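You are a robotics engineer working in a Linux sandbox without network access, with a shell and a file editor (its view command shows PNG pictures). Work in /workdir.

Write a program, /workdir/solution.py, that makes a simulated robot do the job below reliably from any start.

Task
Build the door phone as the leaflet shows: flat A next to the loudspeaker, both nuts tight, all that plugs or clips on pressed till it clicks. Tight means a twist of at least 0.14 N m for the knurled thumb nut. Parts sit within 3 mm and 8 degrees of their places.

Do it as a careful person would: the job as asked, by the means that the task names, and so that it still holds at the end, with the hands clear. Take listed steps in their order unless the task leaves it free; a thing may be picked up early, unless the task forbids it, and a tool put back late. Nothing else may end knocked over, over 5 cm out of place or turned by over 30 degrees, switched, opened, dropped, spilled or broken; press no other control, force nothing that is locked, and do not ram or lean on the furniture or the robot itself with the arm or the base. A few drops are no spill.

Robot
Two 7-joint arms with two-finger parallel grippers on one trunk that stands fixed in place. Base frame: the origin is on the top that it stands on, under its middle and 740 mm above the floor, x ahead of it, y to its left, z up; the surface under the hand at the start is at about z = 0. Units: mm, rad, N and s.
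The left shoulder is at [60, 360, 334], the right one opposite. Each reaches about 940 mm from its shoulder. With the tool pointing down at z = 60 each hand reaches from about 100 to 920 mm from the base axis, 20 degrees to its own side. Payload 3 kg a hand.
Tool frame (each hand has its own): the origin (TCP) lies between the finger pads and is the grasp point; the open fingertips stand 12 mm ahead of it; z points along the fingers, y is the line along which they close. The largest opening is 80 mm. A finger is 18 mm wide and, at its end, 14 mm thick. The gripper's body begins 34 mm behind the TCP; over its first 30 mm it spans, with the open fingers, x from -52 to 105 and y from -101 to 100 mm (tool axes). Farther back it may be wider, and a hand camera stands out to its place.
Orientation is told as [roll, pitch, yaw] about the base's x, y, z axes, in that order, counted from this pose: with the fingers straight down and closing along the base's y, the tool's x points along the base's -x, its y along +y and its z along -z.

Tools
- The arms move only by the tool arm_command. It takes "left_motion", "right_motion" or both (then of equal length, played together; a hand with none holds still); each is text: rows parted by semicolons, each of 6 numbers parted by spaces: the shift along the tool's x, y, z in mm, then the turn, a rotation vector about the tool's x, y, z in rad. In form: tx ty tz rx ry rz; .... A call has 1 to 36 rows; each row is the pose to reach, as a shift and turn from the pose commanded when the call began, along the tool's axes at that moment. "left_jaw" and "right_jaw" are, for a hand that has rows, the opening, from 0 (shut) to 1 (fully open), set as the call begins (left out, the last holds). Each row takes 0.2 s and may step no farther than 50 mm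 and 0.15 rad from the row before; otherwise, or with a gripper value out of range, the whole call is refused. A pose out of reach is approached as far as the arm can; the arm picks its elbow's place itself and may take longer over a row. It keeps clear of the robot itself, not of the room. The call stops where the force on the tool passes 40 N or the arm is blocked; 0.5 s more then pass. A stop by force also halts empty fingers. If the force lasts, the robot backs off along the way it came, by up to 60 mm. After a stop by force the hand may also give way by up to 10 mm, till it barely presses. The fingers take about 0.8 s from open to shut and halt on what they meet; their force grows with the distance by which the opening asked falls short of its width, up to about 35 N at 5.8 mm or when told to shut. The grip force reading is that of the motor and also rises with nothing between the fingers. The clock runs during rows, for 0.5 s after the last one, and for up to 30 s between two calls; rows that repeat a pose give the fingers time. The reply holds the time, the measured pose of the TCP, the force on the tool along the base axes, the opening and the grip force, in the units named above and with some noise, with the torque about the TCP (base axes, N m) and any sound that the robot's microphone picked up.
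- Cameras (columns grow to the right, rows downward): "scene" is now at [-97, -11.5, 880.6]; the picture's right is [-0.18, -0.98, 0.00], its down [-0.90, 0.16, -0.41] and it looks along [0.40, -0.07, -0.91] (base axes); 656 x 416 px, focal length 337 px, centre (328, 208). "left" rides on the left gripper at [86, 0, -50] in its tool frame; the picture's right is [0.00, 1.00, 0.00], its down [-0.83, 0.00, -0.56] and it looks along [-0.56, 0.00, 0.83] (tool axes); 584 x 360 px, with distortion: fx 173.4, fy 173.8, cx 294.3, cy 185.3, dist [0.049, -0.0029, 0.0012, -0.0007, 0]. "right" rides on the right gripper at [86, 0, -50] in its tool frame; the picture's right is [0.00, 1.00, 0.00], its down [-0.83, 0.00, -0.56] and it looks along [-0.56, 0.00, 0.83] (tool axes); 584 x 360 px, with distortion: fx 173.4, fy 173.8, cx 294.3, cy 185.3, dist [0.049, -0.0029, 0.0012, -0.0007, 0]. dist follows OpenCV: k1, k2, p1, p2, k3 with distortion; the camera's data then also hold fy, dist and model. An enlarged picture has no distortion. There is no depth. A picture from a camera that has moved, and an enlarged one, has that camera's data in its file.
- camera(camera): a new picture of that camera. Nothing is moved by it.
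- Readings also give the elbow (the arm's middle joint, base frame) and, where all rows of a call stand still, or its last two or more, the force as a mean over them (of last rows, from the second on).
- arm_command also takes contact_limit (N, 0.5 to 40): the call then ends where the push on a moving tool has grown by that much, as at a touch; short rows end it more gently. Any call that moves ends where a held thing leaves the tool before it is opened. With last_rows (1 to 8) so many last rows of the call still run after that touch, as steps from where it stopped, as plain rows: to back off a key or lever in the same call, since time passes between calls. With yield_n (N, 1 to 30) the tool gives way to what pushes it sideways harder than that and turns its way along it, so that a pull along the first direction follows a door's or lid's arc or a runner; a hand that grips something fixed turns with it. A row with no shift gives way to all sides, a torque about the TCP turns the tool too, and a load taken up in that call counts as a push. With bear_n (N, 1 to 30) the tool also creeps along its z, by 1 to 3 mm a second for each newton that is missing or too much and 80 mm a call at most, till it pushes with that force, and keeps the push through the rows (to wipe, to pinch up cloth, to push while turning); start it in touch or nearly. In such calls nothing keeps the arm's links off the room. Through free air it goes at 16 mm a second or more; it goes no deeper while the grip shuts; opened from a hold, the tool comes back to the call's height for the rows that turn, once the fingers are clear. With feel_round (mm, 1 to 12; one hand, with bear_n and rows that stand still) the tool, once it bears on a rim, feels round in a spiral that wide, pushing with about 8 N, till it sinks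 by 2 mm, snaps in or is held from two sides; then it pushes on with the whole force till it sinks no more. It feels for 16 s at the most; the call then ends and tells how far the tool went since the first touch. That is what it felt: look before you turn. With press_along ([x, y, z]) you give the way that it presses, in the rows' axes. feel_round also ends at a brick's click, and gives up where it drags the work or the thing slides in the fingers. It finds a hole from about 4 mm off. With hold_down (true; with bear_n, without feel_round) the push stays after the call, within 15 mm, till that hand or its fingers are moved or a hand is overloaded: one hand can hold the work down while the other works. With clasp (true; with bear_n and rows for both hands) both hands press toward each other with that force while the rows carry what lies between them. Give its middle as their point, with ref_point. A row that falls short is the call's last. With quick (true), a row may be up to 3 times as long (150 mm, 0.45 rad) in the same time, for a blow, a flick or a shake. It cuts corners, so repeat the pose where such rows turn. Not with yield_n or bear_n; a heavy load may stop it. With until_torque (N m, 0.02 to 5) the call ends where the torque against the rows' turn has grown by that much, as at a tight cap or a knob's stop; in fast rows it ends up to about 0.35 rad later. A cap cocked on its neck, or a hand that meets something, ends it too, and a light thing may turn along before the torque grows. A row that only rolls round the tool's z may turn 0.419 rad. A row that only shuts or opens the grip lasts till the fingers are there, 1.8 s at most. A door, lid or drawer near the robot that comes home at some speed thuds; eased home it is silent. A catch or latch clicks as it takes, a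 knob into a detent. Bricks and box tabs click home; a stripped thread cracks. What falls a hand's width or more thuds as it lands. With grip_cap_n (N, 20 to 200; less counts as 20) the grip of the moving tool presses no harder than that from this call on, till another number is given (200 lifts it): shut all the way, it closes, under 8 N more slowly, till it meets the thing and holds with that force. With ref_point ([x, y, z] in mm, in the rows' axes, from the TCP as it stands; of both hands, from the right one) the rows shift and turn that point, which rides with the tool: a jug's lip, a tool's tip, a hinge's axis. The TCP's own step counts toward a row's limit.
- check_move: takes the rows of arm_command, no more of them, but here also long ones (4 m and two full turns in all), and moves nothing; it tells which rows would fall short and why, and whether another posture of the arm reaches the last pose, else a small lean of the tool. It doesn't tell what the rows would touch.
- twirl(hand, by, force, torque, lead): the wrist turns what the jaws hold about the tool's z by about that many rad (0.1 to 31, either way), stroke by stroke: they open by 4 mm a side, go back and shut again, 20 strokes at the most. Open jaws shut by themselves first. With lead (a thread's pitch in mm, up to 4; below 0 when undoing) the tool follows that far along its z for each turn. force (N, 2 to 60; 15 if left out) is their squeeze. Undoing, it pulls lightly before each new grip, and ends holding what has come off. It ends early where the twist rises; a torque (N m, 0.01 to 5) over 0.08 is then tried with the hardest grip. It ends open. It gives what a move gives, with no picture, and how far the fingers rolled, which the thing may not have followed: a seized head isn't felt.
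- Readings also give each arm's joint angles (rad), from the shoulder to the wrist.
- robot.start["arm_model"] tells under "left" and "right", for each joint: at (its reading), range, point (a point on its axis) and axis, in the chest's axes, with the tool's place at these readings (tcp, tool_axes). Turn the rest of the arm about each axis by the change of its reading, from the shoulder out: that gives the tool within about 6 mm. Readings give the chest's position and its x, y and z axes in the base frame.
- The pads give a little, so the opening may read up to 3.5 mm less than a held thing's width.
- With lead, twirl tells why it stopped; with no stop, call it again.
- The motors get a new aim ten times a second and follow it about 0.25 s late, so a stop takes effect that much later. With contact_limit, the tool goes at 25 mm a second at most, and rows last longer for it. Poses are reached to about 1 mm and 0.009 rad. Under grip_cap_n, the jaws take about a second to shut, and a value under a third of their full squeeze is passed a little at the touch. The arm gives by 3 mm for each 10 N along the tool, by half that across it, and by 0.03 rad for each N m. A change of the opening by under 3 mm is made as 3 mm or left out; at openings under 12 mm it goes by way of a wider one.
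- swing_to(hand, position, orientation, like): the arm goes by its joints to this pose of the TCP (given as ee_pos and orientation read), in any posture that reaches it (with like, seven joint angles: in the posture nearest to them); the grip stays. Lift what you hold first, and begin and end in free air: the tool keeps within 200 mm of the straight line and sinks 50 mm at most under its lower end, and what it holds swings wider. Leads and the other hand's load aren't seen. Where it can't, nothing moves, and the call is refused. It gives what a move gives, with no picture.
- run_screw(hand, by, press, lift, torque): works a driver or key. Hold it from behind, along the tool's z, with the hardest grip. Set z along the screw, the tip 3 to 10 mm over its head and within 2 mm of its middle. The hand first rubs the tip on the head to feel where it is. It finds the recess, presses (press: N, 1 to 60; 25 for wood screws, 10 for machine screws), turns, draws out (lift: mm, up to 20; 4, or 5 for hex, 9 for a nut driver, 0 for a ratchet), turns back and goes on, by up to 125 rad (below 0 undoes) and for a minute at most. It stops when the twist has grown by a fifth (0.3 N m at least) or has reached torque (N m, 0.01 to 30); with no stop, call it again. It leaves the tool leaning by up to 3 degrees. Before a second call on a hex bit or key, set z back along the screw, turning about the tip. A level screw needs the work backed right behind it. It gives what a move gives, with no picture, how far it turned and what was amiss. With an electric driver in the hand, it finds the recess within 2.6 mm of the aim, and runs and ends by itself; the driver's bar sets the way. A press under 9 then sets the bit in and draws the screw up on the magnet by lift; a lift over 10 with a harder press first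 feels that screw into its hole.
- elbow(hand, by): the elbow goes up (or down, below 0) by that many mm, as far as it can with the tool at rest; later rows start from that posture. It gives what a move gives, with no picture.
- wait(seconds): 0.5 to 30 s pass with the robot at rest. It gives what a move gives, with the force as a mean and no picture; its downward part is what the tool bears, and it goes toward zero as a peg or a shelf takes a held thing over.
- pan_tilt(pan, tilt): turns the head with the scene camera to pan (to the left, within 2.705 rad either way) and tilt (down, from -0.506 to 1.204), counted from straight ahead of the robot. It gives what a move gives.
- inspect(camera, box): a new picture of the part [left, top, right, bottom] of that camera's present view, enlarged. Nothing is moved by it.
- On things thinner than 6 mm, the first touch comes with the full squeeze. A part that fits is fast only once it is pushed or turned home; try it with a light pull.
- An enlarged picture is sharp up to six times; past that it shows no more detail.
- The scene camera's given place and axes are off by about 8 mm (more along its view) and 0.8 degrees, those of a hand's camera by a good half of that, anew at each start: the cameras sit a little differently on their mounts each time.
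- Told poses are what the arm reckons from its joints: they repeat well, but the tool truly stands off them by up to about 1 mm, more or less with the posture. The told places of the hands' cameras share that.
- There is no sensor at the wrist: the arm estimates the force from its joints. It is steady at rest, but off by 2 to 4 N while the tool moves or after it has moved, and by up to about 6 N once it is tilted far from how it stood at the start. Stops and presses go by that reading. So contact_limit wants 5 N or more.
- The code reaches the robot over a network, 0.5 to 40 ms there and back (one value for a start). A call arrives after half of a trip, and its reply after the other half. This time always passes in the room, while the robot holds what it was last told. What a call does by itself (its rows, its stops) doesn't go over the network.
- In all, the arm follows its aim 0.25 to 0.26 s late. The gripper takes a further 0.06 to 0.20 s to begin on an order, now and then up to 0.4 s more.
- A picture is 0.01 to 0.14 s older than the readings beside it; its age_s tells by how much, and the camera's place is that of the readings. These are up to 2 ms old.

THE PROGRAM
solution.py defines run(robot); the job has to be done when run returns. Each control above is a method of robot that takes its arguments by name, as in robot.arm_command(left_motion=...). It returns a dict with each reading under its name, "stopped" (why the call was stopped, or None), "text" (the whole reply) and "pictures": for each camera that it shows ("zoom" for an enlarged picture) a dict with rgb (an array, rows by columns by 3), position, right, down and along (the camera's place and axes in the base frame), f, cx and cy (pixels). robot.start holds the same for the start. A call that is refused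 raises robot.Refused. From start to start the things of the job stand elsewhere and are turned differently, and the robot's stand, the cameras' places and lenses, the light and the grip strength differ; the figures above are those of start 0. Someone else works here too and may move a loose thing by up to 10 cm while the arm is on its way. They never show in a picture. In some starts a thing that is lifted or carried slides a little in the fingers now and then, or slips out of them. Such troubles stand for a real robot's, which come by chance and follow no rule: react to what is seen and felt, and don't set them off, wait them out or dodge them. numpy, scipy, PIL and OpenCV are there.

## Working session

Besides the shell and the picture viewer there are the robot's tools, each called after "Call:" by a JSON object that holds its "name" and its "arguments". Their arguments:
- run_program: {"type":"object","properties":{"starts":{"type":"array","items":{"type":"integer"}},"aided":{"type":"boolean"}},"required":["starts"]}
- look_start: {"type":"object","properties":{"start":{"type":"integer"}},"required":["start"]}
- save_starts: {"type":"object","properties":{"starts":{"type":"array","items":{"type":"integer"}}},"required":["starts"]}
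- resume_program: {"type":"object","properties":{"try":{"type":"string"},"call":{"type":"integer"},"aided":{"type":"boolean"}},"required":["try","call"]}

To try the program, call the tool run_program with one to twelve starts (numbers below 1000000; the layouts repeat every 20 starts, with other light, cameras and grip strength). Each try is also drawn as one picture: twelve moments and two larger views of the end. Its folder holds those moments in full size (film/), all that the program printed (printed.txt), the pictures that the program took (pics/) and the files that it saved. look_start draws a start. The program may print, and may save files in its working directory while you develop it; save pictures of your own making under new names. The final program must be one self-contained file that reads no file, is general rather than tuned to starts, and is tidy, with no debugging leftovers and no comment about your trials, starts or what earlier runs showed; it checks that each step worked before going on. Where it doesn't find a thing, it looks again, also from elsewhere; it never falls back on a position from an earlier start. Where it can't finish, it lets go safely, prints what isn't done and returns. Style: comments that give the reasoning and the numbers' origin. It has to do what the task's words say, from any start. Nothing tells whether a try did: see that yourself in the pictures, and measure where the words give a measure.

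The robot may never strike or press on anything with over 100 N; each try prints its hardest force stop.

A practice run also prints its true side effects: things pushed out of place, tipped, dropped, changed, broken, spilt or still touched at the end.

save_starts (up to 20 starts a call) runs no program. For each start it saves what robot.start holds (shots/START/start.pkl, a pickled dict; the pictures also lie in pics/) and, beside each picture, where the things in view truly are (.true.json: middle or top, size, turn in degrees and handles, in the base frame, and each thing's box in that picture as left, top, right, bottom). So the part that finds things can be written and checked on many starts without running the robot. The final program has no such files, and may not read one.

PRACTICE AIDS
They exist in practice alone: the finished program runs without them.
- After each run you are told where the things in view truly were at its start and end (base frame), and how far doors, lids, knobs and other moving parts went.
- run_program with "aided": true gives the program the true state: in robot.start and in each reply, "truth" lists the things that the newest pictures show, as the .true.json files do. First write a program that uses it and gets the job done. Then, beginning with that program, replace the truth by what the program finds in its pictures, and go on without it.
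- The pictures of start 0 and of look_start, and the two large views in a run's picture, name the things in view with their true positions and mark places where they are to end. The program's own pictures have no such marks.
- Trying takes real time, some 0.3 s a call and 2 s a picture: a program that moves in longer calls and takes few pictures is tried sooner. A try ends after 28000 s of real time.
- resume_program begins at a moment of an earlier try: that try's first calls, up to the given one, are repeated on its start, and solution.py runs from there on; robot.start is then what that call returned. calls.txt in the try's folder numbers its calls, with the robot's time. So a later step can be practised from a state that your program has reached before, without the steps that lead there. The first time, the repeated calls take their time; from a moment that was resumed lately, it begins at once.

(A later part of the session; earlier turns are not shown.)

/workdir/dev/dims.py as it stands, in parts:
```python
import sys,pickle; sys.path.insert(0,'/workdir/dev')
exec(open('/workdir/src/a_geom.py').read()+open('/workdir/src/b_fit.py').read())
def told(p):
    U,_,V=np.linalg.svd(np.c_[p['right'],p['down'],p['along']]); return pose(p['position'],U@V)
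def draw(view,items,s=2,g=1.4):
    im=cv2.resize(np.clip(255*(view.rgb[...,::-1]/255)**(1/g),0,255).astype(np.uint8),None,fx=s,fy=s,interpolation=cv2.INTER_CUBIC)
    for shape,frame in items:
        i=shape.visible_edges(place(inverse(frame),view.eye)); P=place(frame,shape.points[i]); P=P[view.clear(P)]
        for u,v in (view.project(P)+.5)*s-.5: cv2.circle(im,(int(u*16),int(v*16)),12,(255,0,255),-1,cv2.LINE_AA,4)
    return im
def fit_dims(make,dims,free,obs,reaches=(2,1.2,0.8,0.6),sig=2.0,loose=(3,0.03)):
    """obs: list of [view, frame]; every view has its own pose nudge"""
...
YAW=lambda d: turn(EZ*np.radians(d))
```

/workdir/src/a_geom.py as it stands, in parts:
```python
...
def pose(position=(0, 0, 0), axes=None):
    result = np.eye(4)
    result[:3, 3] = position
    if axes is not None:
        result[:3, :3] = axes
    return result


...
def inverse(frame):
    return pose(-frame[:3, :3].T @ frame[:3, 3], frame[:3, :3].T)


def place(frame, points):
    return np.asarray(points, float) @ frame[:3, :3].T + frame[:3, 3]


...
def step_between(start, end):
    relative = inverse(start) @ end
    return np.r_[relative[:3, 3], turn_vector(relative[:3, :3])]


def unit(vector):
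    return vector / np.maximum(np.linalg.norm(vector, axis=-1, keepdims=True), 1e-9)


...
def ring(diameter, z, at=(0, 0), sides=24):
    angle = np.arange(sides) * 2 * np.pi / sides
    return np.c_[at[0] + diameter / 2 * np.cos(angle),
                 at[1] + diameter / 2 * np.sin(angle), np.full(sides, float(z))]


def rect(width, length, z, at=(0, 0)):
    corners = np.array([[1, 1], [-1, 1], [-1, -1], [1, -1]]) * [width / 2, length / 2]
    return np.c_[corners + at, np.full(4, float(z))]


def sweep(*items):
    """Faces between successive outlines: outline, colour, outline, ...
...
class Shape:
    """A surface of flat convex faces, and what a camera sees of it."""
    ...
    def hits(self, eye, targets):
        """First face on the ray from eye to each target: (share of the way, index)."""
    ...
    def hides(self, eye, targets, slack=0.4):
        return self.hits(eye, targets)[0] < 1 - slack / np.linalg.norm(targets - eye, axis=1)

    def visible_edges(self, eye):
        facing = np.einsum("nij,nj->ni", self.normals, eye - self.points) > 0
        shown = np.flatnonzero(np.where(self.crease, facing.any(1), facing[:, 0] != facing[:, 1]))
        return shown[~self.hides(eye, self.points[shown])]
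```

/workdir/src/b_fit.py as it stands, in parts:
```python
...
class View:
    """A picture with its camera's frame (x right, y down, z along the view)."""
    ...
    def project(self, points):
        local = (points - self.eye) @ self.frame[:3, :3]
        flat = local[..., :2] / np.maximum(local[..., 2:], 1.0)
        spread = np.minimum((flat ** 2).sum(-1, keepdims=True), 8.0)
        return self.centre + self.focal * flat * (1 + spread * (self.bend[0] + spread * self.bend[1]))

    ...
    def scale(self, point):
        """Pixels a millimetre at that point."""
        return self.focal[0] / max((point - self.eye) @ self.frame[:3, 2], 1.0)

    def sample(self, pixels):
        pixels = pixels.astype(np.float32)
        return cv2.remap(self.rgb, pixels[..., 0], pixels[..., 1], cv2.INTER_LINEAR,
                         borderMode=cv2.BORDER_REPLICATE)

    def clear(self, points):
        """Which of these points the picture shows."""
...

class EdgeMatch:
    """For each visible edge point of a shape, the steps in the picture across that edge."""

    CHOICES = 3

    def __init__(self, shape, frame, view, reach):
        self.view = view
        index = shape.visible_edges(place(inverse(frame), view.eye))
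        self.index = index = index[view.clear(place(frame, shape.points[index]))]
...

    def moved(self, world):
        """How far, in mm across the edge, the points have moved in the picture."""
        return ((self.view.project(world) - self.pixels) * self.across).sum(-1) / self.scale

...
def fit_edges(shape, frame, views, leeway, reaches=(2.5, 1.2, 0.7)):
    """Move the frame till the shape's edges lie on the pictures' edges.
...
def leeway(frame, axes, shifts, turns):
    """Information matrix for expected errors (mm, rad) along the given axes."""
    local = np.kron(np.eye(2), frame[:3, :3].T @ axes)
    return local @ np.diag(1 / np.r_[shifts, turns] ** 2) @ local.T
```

Call:
{"name": "run_program", "arguments": {"starts": [0,1,2,3,5,8,10,12,13,17], "aided": true}}

```text
start 0: the program ran to its end; ended at 26 s after 26 calls; force stops 0; side effects: none; picture: runs/008_start0/film.png
truly, at the start (base frame, mm): round loudspeaker middle [256.0, 124.0, 17.0], turned 19.0 degrees; red name plate middle [303.0, -411.0, 22.0], turned -109.0 degrees; teal name plate middle [369.0, -93.0, 22.0], turned -175.0 degrees; door phone cover middle [425.0, -70.0, 24.0], turned -90.0 degrees; camera module middle [164.0, 95.0, 15.0], turned 136.0 degrees; fob reader middle [159.0, 175.0, 10.0], turned 102.0 degrees; steel bell push middle [352.0, -262.0, 16.0], turned 127.0 degrees; steel bell push middle [391.0, -353.0, 16.0], turned -91.0 degrees; knurled thumb nut middle [366.0, -192.0, 17.0], turned 179.0 degrees; knurled thumb nut middle [380.0, -313.0, 17.0], turned -34.0 degrees; lens bezel middle [304.0, -495.0, 6.0], turned 120.0 degrees; rain hood middle [383.0, 243.0, 35.0], turned -55.0 degrees; door phone leaflet middle [583.0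, -70.0, 133.0], turned -90.0 degrees; green job board middle [340.0, -70.0, 9.0], turned -90.0 degrees; door phone chassis middle [290.0, -70.0, 30.0], turned -90.0 degrees
truly, at the end (base frame, mm): round loudspeaker middle [256.0, 124.0, 17.0], turned 19.0 degrees; red name plate middle [303.0, -411.0, 22.0], turned -109.0 degrees; yellow name plate middle [243.0, -424.0, 22.0], turned -115.0 degrees; teal name plate middle [369.0, -93.0, 22.0], turned -175.0 degrees; door phone cover middle [425.0, -70.0, 24.0], turned -90.0 degrees; camera module middle [164.0, 95.0, 15.0], turned 136.0 degrees; fob reader middle [159.0, 175.0, 10.0], turned 102.0 degrees; steel bell push middle [352.0, -262.0, 16.0], turned 127.0 degrees; steel bell push middle [171.0, -490.0, 7.0], turned 1.0 degrees; steel bell push middle [391.0, -353.0, 16.0], turned -91.0 degrees; knurled thumb nut middle [366.0, -192.0, 17.0], turned 179.0 degrees; knurled thumb nut middle [380.0, -313.0, 17.0], turned -34.0 degrees; lens bezel middle [304.0, -495.0, 6.0], turned 120.0 degrees; rain hood middle [383.0, 243.0, 35.0], turned -55.0 degrees; door phone leaflet middle [583.0, -70.0, 133.0], turned -90.0 degrees; green job board middle [340.0, -70.0, 9.0], turned -90.0 degrees
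18

start 1: the program ran to its end; ended at 27 s after 26 calls; force stops 0; side effects: none; picture: runs/008_start1/film.png
truly, at the start (base frame, mm): round loudspeaker middle [320.0, 270.0, 17.0], turned -90.0 degrees; red name plate middle [336.0, -202.0, 22.0], turned -28.0 degrees; yellow name plate middle [427.0, -336.0, 13.0], turned 26.0 degrees; teal name plate middle [455.0, -83.0, 22.0], turned 127.0 degrees; door phone cover middle [475.0, 80.0, 24.0], turned -90.0 degrees; camera module middle [222.0, 193.0, 15.0], turned 39.0 degrees; fob reader middle [213.0, 269.0, 10.0], turned 74.0 degrees; steel bell push middle [324.0, -128.0, 15.0], turned -73.0 degrees; steel bell push middle [361.0, -328.0, 7.0], turned 142.0 degrees; steel bell push middle [381.0, -242.0, 16.0], turned -71.0 degrees; knurled thumb nut middle [414.0, -4.0, 17.0], turned -54.0 degrees; knurled thumb nut middle [435.0, -180.0, 17.0], turned -90.0 degrees; lens bezel middle [334.0, -279.0, 15.0], turned -150.0 degrees; rain hood middle [524.0, 363.0, 33.0], turned -89.0 degrees; door phone leaflet middle [633.0, 80.0, 133.0], turned -90.0 degrees; green job board middle [390.0, 80.0, 9.0], turned -90.0 degrees
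truly, at the end (base frame, mm): round loudspeaker middle [320.0, 270.0, 17.0], turned -90.0 degrees; red name plate middle [336.0, -202.0, 22.0], turned -28.0 degrees; yellow name plate middle [427.0, -336.0, 13.0], turned 26.0 degrees; teal name plate middle [455.0, -83.0, 22.0], turned 127.0 degrees; door phone cover middle [475.0, 80.0, 24.0], turned -90.0 degrees; camera module middle [222.0, 193.0, 15.0], turned 39.0 degrees; fob reader middle [213.0, 269.0, 10.0], turned 74.0 degrees; steel bell push middle [324.0, -128.0, 15.0], turned -73.0 degrees; steel bell push middle [361.0, -328.0, 7.0], turned 142.0 degrees; steel bell push middle [381.0, -242.0, 16.0], turned -71.0 degrees; knurled thumb nut middle [414.0, -4.0, 17.0], turned -54.0 degrees; knurled thumb nut middle [435.0, -180.0, 17.0], turned -90.0 degrees; lens bezel middle [334.0, -279.0, 15.0], turned -150.0 degrees; rain hood middle [524.0, 363.0, 33.0], turned -89.0 degrees; door phone leaflet middle [633.0, 80.0, 133.0], turned -90.0 degrees; green job board middle [390.0, 80.0, 9.0], turned -90.0 degrees
17

start 2: the program ran to its end; ended at 26 s after 26 calls; force stops 0; side effects: none; picture: runs/008_start2/film.png
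truly, at the start (base frame, mm): round loudspeaker middle [298.0, 78.0, 17.0], turned 97.0 degrees; red name plate middle [358.0, -526.0, 13.0], turned 70.0 degrees; yellow name plate middle [312.0, -467.0, 22.0], turned 40.0 degrees; teal name plate middle [255.0, -310.0, 23.0], turned -90.0 degrees; door phone cover middle [408.0, -88.0, 24.0], turned -97.0 degrees; camera module middle [213.0, 101.0, 24.0], turned 31.0 degrees; fob reader middle [212.0, -46.0, 19.0], turned -44.0 degrees; steel bell push middle [268.0, -339.0, 16.0], turned 94.0 degrees; steel bell push middle [372.0, -405.0, 16.0], turned -68.0 degrees; knurled thumb nut middle [419.0, -282.0, 17.0], turned -178.0 degrees; knurled thumb nut middle [353.0, -360.0, 17.0], turned -92.0 degrees; lens bezel middle [255.0, -536.0, 6.0], turned 62.0 degrees; rain hood middle [357.0, 200.0, 35.0], turned 22.0 degrees; door phone leaflet middle [583.0, -120.0, 133.0], turned -90.0 degrees; green job board middle [340.0, -120.0, 9.0], turned -90.0 degrees; door phone chassis middle [290.0, -120.0, 30.0], turned -90.0 degrees
truly, at the end (base frame, mm): round loudspeaker middle [298.0, 78.0, 17.0], turned 97.0 degrees; red name plate middle [358.0, -526.0, 13.0], turned 70.0 degrees; yellow name plate middle [312.0, -467.0, 22.0], turned 40.0 degrees; teal name plate middle [255.0, -310.0, 23.0], turned -90.0 degrees; door phone cover middle [408.0, -88.0, 24.0], turned -97.0 degrees; camera module middle [213.0, 101.0, 24.0], turned 31.0 degrees; fob reader middle [212.0, -46.0, 19.0], turned -44.0 degrees; steel bell push middle [268.0, -339.0, 16.0], turned 94.0 degrees; steel bell push middle [372.0, -405.0, 16.0], turned -68.0 degrees; steel bell push middle [227.0, -472.0, 16.0], turned 13.0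 degrees; knurled thumb nut middle [419.0, -282.0, 17.0], turned -178.0 degrees; knurled thumb nut middle [353.0, -360.0, 17.0], turned -92.0 degrees; lens bezel middle [255.0, -536.0, 6.0], turned 62.0 degrees; rain hood middle [357.0, 200.0, 35.0], turned 22.0 degrees; door phone leaflet middle [583.0, -120.0, 133.0], turned -90.0 degrees; green job board middle [340.0, -120.0, 9.0], turned -90.0 degrees
18

start 3: the program ran to its end; ended at 26 s after 26 calls; force stops 0; side effects: none; picture: runs/008_start3/film.png
truly, at the start (base frame, mm): round loudspeaker middle [362.0, 66.0, 17.0], turned -93.0 degrees; red name plate middle [301.0, -347.0, 22.0], turned -143.0 degrees; teal name plate middle [329.0, -240.0, 22.0], turned -129.0 degrees; door phone cover middle [425.0, -70.0, 24.0], turned -90.0 degrees; camera module middle [179.0, 161.0, 15.0], turned 9.0 degrees; fob reader middle [192.0, 107.0, 13.0], turned 169.0 degrees; steel bell push middle [367.0, -128.0, 15.0], turned 161.0 degrees; steel bell push middle [353.0, -346.0, 15.0], turned 165.0 degrees; steel bell push middle [316.0, -416.0, 15.0], turned 160.0 degrees; knurled thumb nut middle [435.0, -240.0, 17.0], turned 155.0 degrees; knurled thumb nut middle [392.0, -344.0, 17.0], turned -173.0 degrees; lens bezel middle [360.0, -478.0, 6.0], turned -89.0 degrees; rain hood middle [435.0, 206.0, 35.0], turned 79.0 degrees; door phone leaflet middle [583.0, -70.0, 133.0], turned -90.0 degrees; green job board middle [340.0, -70.0, 9.0], turned -90.0 degrees; door phone chassis middle [290.0, -70.0, 30.0], turned -90.0 degrees
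truly, at the end (base frame, mm): round loudspeaker middle [362.0, 66.0, 17.0], turned -93.0 degrees; red name plate middle [301.0, -347.0, 22.0], turned -143.0 degrees; yellow name plate middle [251.0, -409.0, 22.0], turned -11.0 degrees; teal name plate middle [329.0, -240.0, 22.0], turned -129.0 degrees; door phone cover middle [425.0, -70.0, 24.0], turned -90.0 degrees; camera module middle [179.0, 161.0, 15.0], turned 9.0 degrees; fob reader middle [192.0, 107.0, 13.0], turned 169.0 degrees; steel bell push middle [367.0, -128.0, 15.0], turned 161.0 degrees; steel bell push middle [353.0, -346.0, 15.0], turned 165.0 degrees; steel bell push middle [316.0, -416.0, 15.0], turned 160.0 degrees; knurled thumb nut middle [435.0, -240.0, 17.0], turned 155.0 degrees; knurled thumb nut middle [392.0, -344.0, 17.0], turned -173.0 degrees; lens bezel middle [360.0, -478.0, 6.0], turned -89.0 degrees; rain hood middle [435.0, 206.0, 35.0], turned 79.0 degrees; door phone leaflet middle [583.0, -70.0, 133.0], turned -90.0 degrees; green job board middle [340.0, -70.0, 9.0], turned -90.0 degrees
18

start 5: the program ran to its end; ended at 26 s after 26 calls; force stops 0; side effects: none; picture: runs/008_start5/film.png
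truly, at the start (base frame, mm): round loudspeaker middle [320.0, 170.0, 17.0], turned -90.0 degrees; red name plate middle [340.0, -406.0, 7.0], turned -109.0 degrees; yellow name plate middle [288.0, -358.0, 22.0], turned -95.0 degrees; teal name plate middle [392.0, -200.0, 22.0], turned 41.0 degrees; door phone cover middle [475.0, -20.0, 24.0], turned -90.0 degrees; camera module middle [213.0, 31.0, 15.0], turned 21.0 degrees; fob reader middle [244.0, 116.0, 14.0], turned -111.0 degrees; steel bell push middle [413.0, -60.0, 16.0], turned 132.0 degrees; steel bell push middle [383.0, -431.0, 7.0], turned -176.0 degrees; steel bell push middle [302.0, -284.0, 15.0], turned 99.0 degrees; knurled thumb nut middle [404.0, -154.0, 17.0], turned 146.0 degrees; knurled thumb nut middle [414.0, -270.0, 17.0], turned -113.0 degrees; lens bezel middle [289.0, -431.0, 6.0], turned 110.0 degrees; rain hood middle [451.0, 255.0, 35.0], turned -172.0 degrees; door phone leaflet middle [633.0, -20.0, 133.0], turned -90.0 degrees; green job board middle [390.0, -20.0, 9.0], turned -90.0 degrees
truly, at the end (base frame, mm): round loudspeaker middle [320.0, 170.0, 17.0], turned -90.0 degrees; red name plate middle [340.0, -406.0, 7.0], turned -109.0 degrees; yellow name plate middle [288.0, -358.0, 22.0], turned -95.0 degrees; teal name plate middle [392.0, -200.0, 22.0], turned 41.0 degrees; door phone cover middle [475.0, -20.0, 24.0], turned -90.0 degrees; camera module middle [213.0, 31.0, 15.0], turned 21.0 degrees; fob reader middle [244.0, 116.0, 14.0], turned -111.0 degrees; steel bell push middle [413.0, -60.0, 16.0], turned 132.0 degrees; steel bell push middle [383.0, -431.0, 7.0], turned -176.0 degrees; steel bell push middle [302.0, -284.0, 15.0], turned 99.0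 degrees; knurled thumb nut middle [404.0, -154.0, 17.0], turned 146.0 degrees; knurled thumb nut middle [414.0, -270.0, 17.0], turned -113.0 degrees; lens bezel middle [289.0, -431.0, 6.0], turned 110.0 degrees; rain hood middle [451.0, 255.0, 35.0], turned -172.0 degrees; door phone leaflet middle [633.0, -20.0, 133.0], turned -90.0 degrees; green job board middle [390.0, -20.0, 9.0], turned -90.0 degrees
17

start 8: the program ran to its end; ended at 25 s after 26 calls; force stops 0; side effects: none; picture: runs/008_start8/film.png
truly, at the start (base frame, mm): round loudspeaker middle [320.0, 120.0, 17.0], turned -90.0 degrees; red name plate middle [354.0, -328.0, 22.0], turned 12.0 degrees; yellow name plate middle [310.0, -460.0, 7.0], turned 97.0 degrees; teal name plate middle [411.0, -189.0, 22.0], turned 47.0 degrees; door phone cover middle [475.0, -70.0, 24.0], turned -90.0 degrees; camera module middle [215.0, 194.0, 15.0], turned -145.0 degrees; fob reader middle [258.0, 121.0, 19.0], turned 20.0 degrees; steel bell push middle [423.0, -51.0, 16.0], turned -113.0 degrees; steel bell push middle [318.0, -486.0, 6.0], turned -99.0 degrees; steel bell push middle [416.0, -383.0, 16.0], turned 101.0 degrees; knurled thumb nut middle [390.0, -255.0, 17.0], turned -4.0 degrees; knurled thumb nut middle [413.0, -327.0, 17.0], turned 125.0 degrees; lens bezel middle [383.0, -490.0, 6.0], turned -19.0 degrees; rain hood middle [415.0, 166.0, 35.0], turned 77.0 degrees; door phone leaflet middle [637.0, 41.0, 133.0], turned -91.0 degrees; green job board middle [390.0, -70.0, 9.0], turned -90.0 degrees
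truly, at the end (base frame, mm): round loudspeaker middle [320.0, 120.0, 17.0], turned -90.0 degrees; red name plate middle [354.0, -328.0, 22.0], turned 12.0 degrees; yellow name plate middle [310.0, -460.0, 7.0], turned 97.0 degrees; teal name plate middle [411.0, -189.0, 22.0], turned 47.0 degrees; door phone cover middle [475.0, -70.0, 24.0], turned -90.0 degrees; camera module middle [215.0, 194.0, 15.0], turned -145.0 degrees; fob reader middle [258.0, 121.0, 19.0], turned 20.0 degrees; steel bell push middle [423.0, -51.0, 16.0], turned -113.0 degrees; steel bell push middle [318.0, -486.0, 6.0], turned -99.0 degrees; steel bell push middle [416.0, -383.0, 16.0], turned 101.0 degrees; knurled thumb nut middle [390.0, -255.0, 17.0], turned -4.0 degrees; knurled thumb nut middle [413.0, -327.0, 17.0], turned 125.0 degrees; lens bezel middle [383.0, -490.0, 6.0], turned -19.0 degrees; rain hood middle [415.0, 166.0, 35.0], turned 77.0 degrees; green job board middle [390.0, -70.0, 9.0], turned -90.0 degrees; door phone chassis middle [340.0, -70.0, 30.0], turned -90.0 degrees
18

start 10: the program ran to its end; ended at 26 s after 26 calls; force stops 0; side effects: none; picture: runs/008_start10/film.png
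truly, at the start (base frame, mm): round loudspeaker middle [383.0, 211.0, 17.0], turned -48.0 degrees; red name plate middle [355.0, -286.0, 22.0], turned 78.0 degrees; yellow name plate middle [278.0, -318.0, 22.0], turned -123.0 degrees; teal name plate middle [311.0, -136.0, 22.0], turned -175.0 degrees; door phone cover middle [475.0, 30.0, 24.0], turned -90.0 degrees; camera module middle [241.0, 101.0, 17.0], turned 10.0 degrees; fob reader middle [212.0, 203.0, 10.0], turned 0.0 degrees; steel bell push middle [396.0, 14.0, 15.0], turned -117.0 degrees; steel bell push middle [405.0, -380.0, 7.0], turned -72.0 degrees; knurled thumb nut middle [457.0, -147.0, 17.0], turned -10.0 degrees; knurled thumb nut middle [435.0, -230.0, 17.0], turned -90.0 degrees; lens bezel middle [422.0, -293.0, 15.0], turned 11.0 degrees; rain hood middle [487.0, 348.0, 35.0], turned 42.0 degrees; door phone leaflet middle [633.0, 30.0, 133.0], turned -90.0 degrees; green job board middle [390.0, 30.0, 9.0], turned -90.0 degrees
truly, at the end (base frame, mm): round loudspeaker middle [383.0, 211.0, 17.0], turned -48.0 degrees; red name plate middle [355.0, -286.0, 22.0], turned 78.0 degrees; yellow name plate middle [278.0, -318.0, 22.0], turned -123.0 degrees; teal name plate middle [311.0, -136.0, 22.0], turned -175.0 degrees; door phone cover middle [475.0, 30.0, 24.0], turned -90.0 degrees; camera module middle [241.0, 101.0, 17.0], turned 10.0 degrees; fob reader middle [212.0, 203.0, 10.0], turned 0.0 degrees; steel bell push middle [396.0, 14.0, 15.0], turned -117.0 degrees; steel bell push middle [257.0, -368.0, 7.0], turned 31.0 degrees; steel bell push middle [405.0, -380.0, 7.0], turned -72.0 degrees; knurled thumb nut middle [457.0, -147.0, 17.0], turned -10.0 degrees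; knurled thumb nut middle [435.0, -230.0, 17.0], turned -90.0 degrees; lens bezel middle [422.0, -293.0, 15.0], turned 11.0 degrees; rain hood middle [487.0, 348.0, 35.0], turned 42.0 degrees; door phone leaflet middle [633.0, 30.0, 133.0], turned -90.0 degrees; green job board middle [390.0, 30.0, 9.0], turned -90.0 degrees
18

start 12: the program ran to its end; ended at 26 s after 26 calls; force stops 0; side effects: none; picture: runs/008_start12/film.png
truly, at the start (base frame, mm): round loudspeaker middle [375.0, 261.0, 17.0], turned -153.0 degrees; red name plate middle [406.0, -329.0, 13.0], turned -125.0 degrees; yellow name plate middle [398.0, -187.0, 22.0], turned 139.0 degrees; teal name plate middle [305.0, -110.0, 23.0], turned -90.0 degrees; door phone cover middle [475.0, 80.0, 24.0], turned -90.0 degrees; camera module middle [242.0, 201.0, 19.0], turned 52.0 degrees; fob reader middle [212.0, 296.0, 10.0], turned 180.0 degrees; steel bell push middle [415.0, 22.0, 15.0], turned 56.0 degrees; steel bell push middle [435.0, -234.0, 15.0], turned -145.0 degrees; steel bell push middle [284.0, -60.0, 15.0], turned 124.0 degrees; knurled thumb nut middle [402.0, -116.0, 17.0], turned -8.0 degrees; knurled thumb nut middle [435.0, -180.0, 17.0], turned -90.0 degrees; lens bezel middle [428.0, -286.0, 12.0], turned -21.0 degrees; rain hood middle [465.0, 327.0, 35.0], turned -93.0 degrees; door phone leaflet middle [638.0, 61.0, 133.0], turned -90.0 degrees; green job board middle [390.0, 80.0, 9.0], turned -90.0 degrees
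truly, at the end (base frame, mm): round loudspeaker middle [375.0, 261.0, 17.0], turned -153.0 degrees; red name plate middle [406.0, -329.0, 13.0], turned -125.0 degrees; yellow name plate middle [398.0, -187.0, 22.0], turned 139.0 degrees; teal name plate middle [305.0, -110.0, 23.0], turned -90.0 degrees; door phone cover middle [475.0, 80.0, 24.0], turned -90.0 degrees; camera module middle [242.0, 201.0, 19.0], turned 52.0 degrees; fob reader middle [212.0, 296.0, 10.0], turned 180.0 degrees; steel bell push middle [415.0, 22.0, 15.0], turned 56.0 degrees; steel bell push middle [435.0, -234.0, 15.0], turned -145.0 degrees; steel bell push middle [284.0, -60.0, 15.0], turned 124.0 degrees; knurled thumb nut middle [402.0, -116.0, 17.0], turned -8.0 degrees; knurled thumb nut middle [435.0, -180.0, 17.0], turned -90.0 degrees; lens bezel middle [428.0, -286.0, 12.0], turned -21.0 degrees; rain hood middle [465.0, 327.0, 35.0], turned -93.0 degrees; door phone leaflet middle [638.0, 61.0, 133.0], turned -90.0 degrees; green job board middle [390.0, 80.0, 9.0], turned -90.0 degrees
18

start 13: the program ran to its end; ended at 26 s after 26 calls; force stops 0; side effects: none; picture: runs/008_start13/film.png
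truly, at the start (base frame, mm): round loudspeaker middle [281.0, 231.0, 17.0], turned -95.0 degrees; red name plate middle [293.0, -355.0, 7.0], turned 10.0 degrees; yellow name plate middle [319.0, -194.0, 22.0], turned -47.0 degrees; teal name plate middle [440.0, -152.0, 22.0], turned -159.0 degrees; door phone cover middle [420.0, 64.0, 24.0], turned -92.0 degrees; camera module middle [194.0, 256.0, 19.0], turned -143.0 degrees; fob reader middle [270.0, 345.0, 20.0], turned -90.0 degrees; steel bell push middle [399.0, -133.0, 15.0], turned 66.0 degrees; steel bell push middle [284.0, -298.0, 15.0], turned 103.0 degrees; steel bell push middle [351.0, -252.0, 16.0], turned 166.0 degrees; knurled thumb nut middle [357.0, -130.0, 17.0], turned -13.0 degrees; knurled thumb nut middle [386.0, -221.0, 17.0], turned -168.0 degrees; lens bezel middle [360.0, -385.0, 6.0], turned -106.0 degrees; rain hood middle [357.0, 350.0, 35.0], turned 151.0 degrees; door phone leaflet middle [583.0, 30.0, 133.0], turned -90.0 degrees; green job board middle [340.0, 30.0, 9.0], turned -90.0 degrees
truly, at the end (base frame, mm): round loudspeaker middle [281.0, 231.0, 17.0], turned -95.0 degrees; red name plate middle [293.0, -355.0, 7.0], turned 10.0 degrees; yellow name plate middle [319.0, -194.0, 22.0], turned -47.0 degrees; teal name plate middle [440.0, -152.0, 22.0], turned -159.0 degrees; door phone cover middle [420.0, 64.0, 24.0], turned -92.0 degrees; camera module middle [194.0, 256.0, 19.0], turned -143.0 degrees; fob reader middle [270.0, 345.0, 20.0], turned -90.0 degrees; steel bell push middle [399.0, -133.0, 15.0], turned 66.0 degrees; steel bell push middle [284.0, -298.0, 15.0], turned 103.0 degrees; steel bell push middle [351.0, -252.0, 16.0], turned 166.0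 degrees; knurled thumb nut middle [357.0, -130.0, 17.0], turned -13.0 degrees; knurled thumb nut middle [386.0, -221.0, 17.0], turned -168.0 degrees; lens bezel middle [360.0, -385.0, 6.0], turned -106.0 degrees; rain hood middle [357.0, 350.0, 35.0], turned 151.0 degrees; door phone leaflet middle [583.0, 30.0, 133.0], turned -90.0 degrees; green job board middle [340.0, 30.0, 9.0], turned -90.0 degrees
17

start 17: the program ran to its end; ended at 26 s after 26 calls; force stops 0; side effects: none; picture: runs/008_start17/film.png
truly, at the start (base frame, mm): round loudspeaker middle [329.0, 285.0, 17.0], turned 100.0 degrees; red name plate middle [302.0, -255.0, 22.0], turned 58.0 degrees; yellow name plate middle [289.0, -189.0, 22.0], turned -40.0 degrees; teal name plate middle [372.0, -133.0, 22.0], turned 174.0 degrees; door phone cover middle [450.0, 80.0, 24.0], turned -91.0 degrees; camera module middle [221.0, 177.0, 15.0], turned -125.0 degrees; fob reader middle [238.0, 278.0, 13.0], turned -148.0 degrees; steel bell push middle [502.0, 4.0, 15.0], turned -122.0 degrees; steel bell push middle [400.0, -193.0, 15.0], turned 141.0 degrees; knurled thumb nut middle [446.0, -109.0, 17.0], turned -56.0 degrees; knurled thumb nut middle [435.0, -180.0, 17.0], turned -90.0 degrees; lens bezel middle [250.0, -342.0, 6.0], turned -11.0 degrees; rain hood middle [505.0, 353.0, 35.0], turned -78.0 degrees; door phone leaflet middle [633.0, 80.0, 133.0], turned -90.0 degrees; green job board middle [390.0, 80.0, 9.0], turned -90.0 degrees; door phone chassis middle [340.0, 80.0, 30.0], turned -90.0 degrees
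truly, at the end (base frame, mm): round loudspeaker middle [329.0, 285.0, 17.0], turned 100.0 degrees; red name plate middle [302.0, -255.0, 22.0], turned 58.0 degrees; yellow name plate middle [289.0, -189.0, 22.0], turned -40.0 degrees; teal name plate middle [372.0, -133.0, 22.0], turned 174.0 degrees; door phone cover middle [450.0, 80.0, 24.0], turned -91.0 degrees; camera module middle [221.0, 177.0, 15.0], turned -125.0 degrees; fob reader middle [238.0, 278.0, 13.0], turned -148.0 degrees; steel bell push middle [502.0, 4.0, 15.0], turned -122.0 degrees; steel bell push middle [366.0, -291.0, 6.0], turned -89.0 degrees; steel bell push middle [400.0, -193.0, 15.0], turned 141.0 degrees; knurled thumb nut middle [446.0, -109.0, 17.0], turned -56.0 degrees; knurled thumb nut middle [435.0, -180.0, 17.0], turned -90.0 degrees; lens bezel middle [250.0, -342.0, 6.0], turned -11.0 degrees; rain hood middle [505.0, 353.0, 35.0], turned -78.0 degrees; door phone leaflet middle [633.0, 80.0, 133.0], turned -90.0 degrees; green job board middle [390.0, 80.0, 9.0], turned -90.0 degrees
18
```

```bash
cd /workdir; ls runs; tail -n 3 runs/*/printed.txt | tail -n 32 | tr '\n' ' '
```

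```text
002_start0
003_start0
004_start0
005_start0
006_start0
007_start16
008_start0
008_start1
008_start10
008_start12
008_start13
008_start17
008_start2
008_start3
008_start5
008_start8
==> runs/007_start16/printed.txt <== 18  ==> runs/008_start0/printed.txt <== 18  ==> runs/008_start1/printed.txt <== 17  ==> runs/008_start10/printed.txt <== 18  ==> runs/008_start12/printed.txt <== 18  ==> runs/008_start13/printed.txt <== 17  ==> runs/008_start17/printed.txt <== 18  ==> runs/008_start2/printed.txt <== 18  ==> runs/008_start3/printed.txt <== 18  ==> runs/008_start5/printed.txt <== 17  ==> runs/008_start8/printed.txt <== 18 
```

```bash
cd /workdir
python3 - <<'EOF'
import re
s=open('src/a_geom.py').read()
s=s.replace('''    def visible_edges(self, eye):
        facing = np.einsum("nij,nj->ni", self.normals, eye - self.points) > 0
        shown = np.flatnonzero(np.where(self.crease, facing.any(1), facing[:, 0] != facing[:, 1]))
        return shown[~self.hides(eye, self.points[shown])]
''','''    def visible_edges(self, eye):
        facing = np.einsum("nij,nj->ni", self.normals, eye - self.points) > 0
        shown = np.flatnonzero(np.where(self.crease, facing.any(1), facing[:, 0] != facing[:, 1]))
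        return shown[~self.hides(eye, self.points[shown])]

    def colours_seen(self, eye, targets):
        """The colour on the ray to each target; "" where it misses the shape."""
        share, index = self.hits(eye, targets)
        return np.where(np.isfinite(share), self.colours[index], "")
''')
open('src/a_geom.py','w').write(s)
s=open('src/b_fit.py').read()
a=s.index('class EdgeMatch'); b=s.index('    def moved(')
s=s[:a]+'''# The parts' paints as RGB at a middling exposure. Bare metal mirrors its surroundings and has none.
PAINTS = {"cream": (200, 195, 165), "dark": (55, 55, 60), "white": (215, 215, 215), "grey": (125, 125, 125),
          "red": (180, 50, 45), "yellow": (190, 155, 25), "teal": (25, 135, 135), "blue": (45, 70, 165),
          "green": (35, 90, 50), "copper": (150, 85, 55), "glass": (50, 60, 110)}


class EdgeMatch:
    """For each visible edge point of a shape, the steps in the picture across that edge."""

    CHOICES = 3

    def __init__(self, shape, frame, view, reach):
        self.view = view
        eye = place(inverse(frame), view.eye)
        index = shape.visible_edges(eye)
        self.index = index = index[view.clear(place(frame, shape.points[index]))]
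        if not len(index):
            return
        self.points = shape.points[index]
        world = place(frame, self.points)
        self.scale = view.scale(world.mean(0))
        self.pixels = view.project(world)
        along = view.project(place(frame, self.points + shape.tangents[index])) - self.pixels
        self.weights = shape.weights[index] * np.minimum(np.linalg.norm(along, axis=1) / self.scale, 1)
        along = unit(along)
        self.across = along[:, ::-1] * [1, -1]

        # Between two paints the step has a known direction; within one paint it is only shading.
        aside = unit(np.cross(shape.tangents[index], self.points - eye)) * 0.25
        sides = [shape.colours_seen(eye, self.points + way * aside) for way in (-1, 1)]
        paints = [np.array([PAINTS.get(colour, (np.nan,) * 3) for colour in side]) for side in sides]
        expected = unit(np.nan_to_num((paints[1] - paints[0]) / (paints[1] + paints[0] + 60)))
        self.weights = self.weights * np.where(sides[0] == sides[1], 0.3, 1)

        span = int(reach * self.scale) + 3
        offsets = np.arange(-span, span + 1)
        line = self.pixels[:, None] + offsets[:, None] * self.across[:, None]
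        # Averaging along the edge takes out the grain.
        gap = np.clip(self.scale / 4, 0.7, 2.0)
        profile = sum(view.sample(line + k * gap * along[:, None]) for k in (-2, -1, 0, 1, 2)) / 5
        change = profile[:, 2:] - profile[:, :-2]
        slope = np.linalg.norm(change, axis=2)
        slope *= np.einsum("nkc,nc->nk", change, expected) >= 0
        before, here, after = slope[:, :-2], slope[:, 1:-1], slope[:, 2:]
        # Steps count against the local brightness, as dark parts have faint edges.
        peaks = ((here >= before) & (here > after)) * here / (profile[:, 2:-2].mean(2) + 30)
        best = np.argsort(-peaks, axis=1)[:, :self.CHOICES]
        before, here, after, peaks = (np.take_along_axis(x, best, 1) for x in (before, here, after, peaks))
        fine = 0.5 * (before - after) / np.minimum(before - 2 * here + after, -1e-9)
        self.offsets = offsets[2:-2][best] + np.clip(fine, -0.5, 0.5)
        # Grain gives steps up to about 0.05; from 0.25 on an edge is beyond doubt.
        self.strengths = np.clip((peaks - 0.05) / 0.2, 0, 1)

'''+s[b:]
open('src/b_fit.py','w').write(s)
EOF
cat > dev/d_chassis.py <<'EOF'
from dims import *
import glob
S=pickle.load(open('/workdir/runs/004_start0/shots_a.pkl','rb'))
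def chassis(z0,z1,W1,L1,cx,cw,ci,cz,sx,so,si,sz,p0,p1,p2,py,pw,pl,pi,pj,pz,by,bo,bi,bz,fx,fw,fl,fi,fj,fz,tx,td,tz,ud,uz,cl,cj,ch,cd):
    f=sweep(rect(284,66,0),'dark',rect(284,66,z0),'dark')+sweep(rect(W1,L1,z0),'dark',rect(W1,L1,z1),'dark')
    def sock(o,a,b,z,at):
        return sweep(o(*a,z1,at),'cream',o(*a,z,at),'cream',o(*[x+2*ch for x in b],z,at),'cream',o(*b,z-cd,at),'cream',o(*b,z1,at))
    f+=sock(rect,(cw,cl),(ci,cj),cz,(cx,0))+sock(ring,(so,),(si,),sz,(sx,0))+sock(rect,(fw,fl),(fi,fj),fz,(fx,0))
    for x in (p0,p1,p2): f+=sock(rect,(pw,pl),(pi,pj),pz,(x,py))+sock(ring,(bo,),(bi,),bz,(x,by))
    for x in (-tx,tx): f+=sweep(ring(td,z1,(x,0)),'dark',ring(td,tz,(x,0)),'dark')+sweep(ring(ud,tz,(x,0)),'steel',ring(ud,uz-2,(x,0)),'steel',ring(ud-2,uz,(x,0)),'steel')
    return Shape(f)
d=dict(z0=3,z1=8,W1=270,L1=52,cx=-90,cw=27,cl=27,ci=21,cj=21,cz=14,sx=-47,so=43,si=37,sz=14,p0=-7,p1=25,p2=57,py=9,pw=16,pl=28,pi=11,pj=23,pz=16,by=-15.5,bo=14.4,bi=8.4,bz=16,fx=93,fw=25,fl=33,fi=19,fj=27,fz=14,tx=122,td=9.5,tz=30,ud=5,uz=42,ch=1,cd=1.2)
sh=chassis(**d)
obs=[]
F=pose([290,-70,9],YAW(-90))
for X,p in S[12:19]: obs.append([View(p,told(p)),F])
for s in (0,1,3):
    shots,T=pickle.load(open(f'/workdir/runs/008_start{s}/survey.pkl','rb'))
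    c=[t for t in T if 'board' in t['name']][0]['centre']
    for tag,h,p,r in shots:
        if tag=='cal': obs.append([View(p,told(p)),pose([c[0]-50,c[1],9],YAW(-90))])
for o in obs:
    o[1],sc,_=fit_edges(sh,o[1],[o[0]],leeway(o[1],np.eye(3),[4,4,4],[.01]*3),(7,4,2,1)); print(round(sc,2),end=' ')
d=fit_dims(chassis,d,[k for k in d if k not in('tx',)],obs,(1.2,.8,.6,.5,.5))
for o in obs[:7]: print(np.round(step_between(F,o[1]),3))
sh=chassis(**d)
cv2.imwrite('/workdir/v/a.png',np.vstack([np.hstack([draw(obs[i][0],[(sh,obs[i][1])],1.5)[:536][::-1,::-1] for i in r]) for r in ((4,5),)]))
EOF
cd dev; time python3 d_chassis.py
```

```text
0.66 0.8 0.78 0.78 0.65 0.73 0.74 0.6 0.73 0.57 0.6 0.68 0.57 0.66 0.74 0.59 0.62 0.69 0.56 0.53 0.66 0.58 0.26 0.37 0.38 z0=-0.00(0.00) z1=6.37(0.02) W1=269.49(0.06) L1=52.21(0.02) cx=-90.18(0.02) cw=27.19(0.02) cl=27.14(0.02) ci=20.82(0.03) cj=20.83(0.04) cz=12.24(0.03) sx=-47.97(0.02) so=43.50(0.02) si=37.24(0.02) sz=11.41(0.03) p0=-7.87(0.02) p1=24.25(0.02) p2=56.31(0.02) py=9.04(0.01) pw=16.04(0.01) pl=28.21(0.02) pi=11.76(0.02) pj=23.97(0.03) pz=14.37(0.03) by=-15.49(0.01) bo=14.28(0.01) bi=8.51(0.02) bz=14.38(0.03) fx=92.43(0.02) fw=25.04(0.03) fl=33.12(0.02) fi=19.02(0.03) fj=27.03(0.04) fz=12.33(0.03) td=9.02(0.04) tz=27.61(0.05) ud=4.61(0.04) uz=39.01(0.07) ch=0.29(0.01) cd=1.04(0.06)
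[ 1.912e+00  2.395e+00  4.469e+00 -6.000e-03 -0.000e+00  4.000e-03]
[ 2.125  1.366  3.273  0.004 -0.006 -0.   ]
[ 1.861e+00  2.089e+00  3.238e+00  1.000e-03 -4.000e-03  3.000e-03]
[ 1.470e+00  2.221e+00  2.862e+00 -6.000e-03 -1.400e-02 -1.000e-03]
[ 1.712e+00  1.303e+00  5.044e+00  1.200e-02 -3.000e-03 -1.000e-03]
[ 1.648e+00  1.054e+00  5.022e+00 -1.000e-03 -6.000e-03 -0.000e+00]
[ 1.355e+00  1.743e+00  4.331e+00  1.200e-02 -8.000e-03 -1.000e-03]
real	0m43.506s
user	1m14.442s
sys	0m4.037s
```

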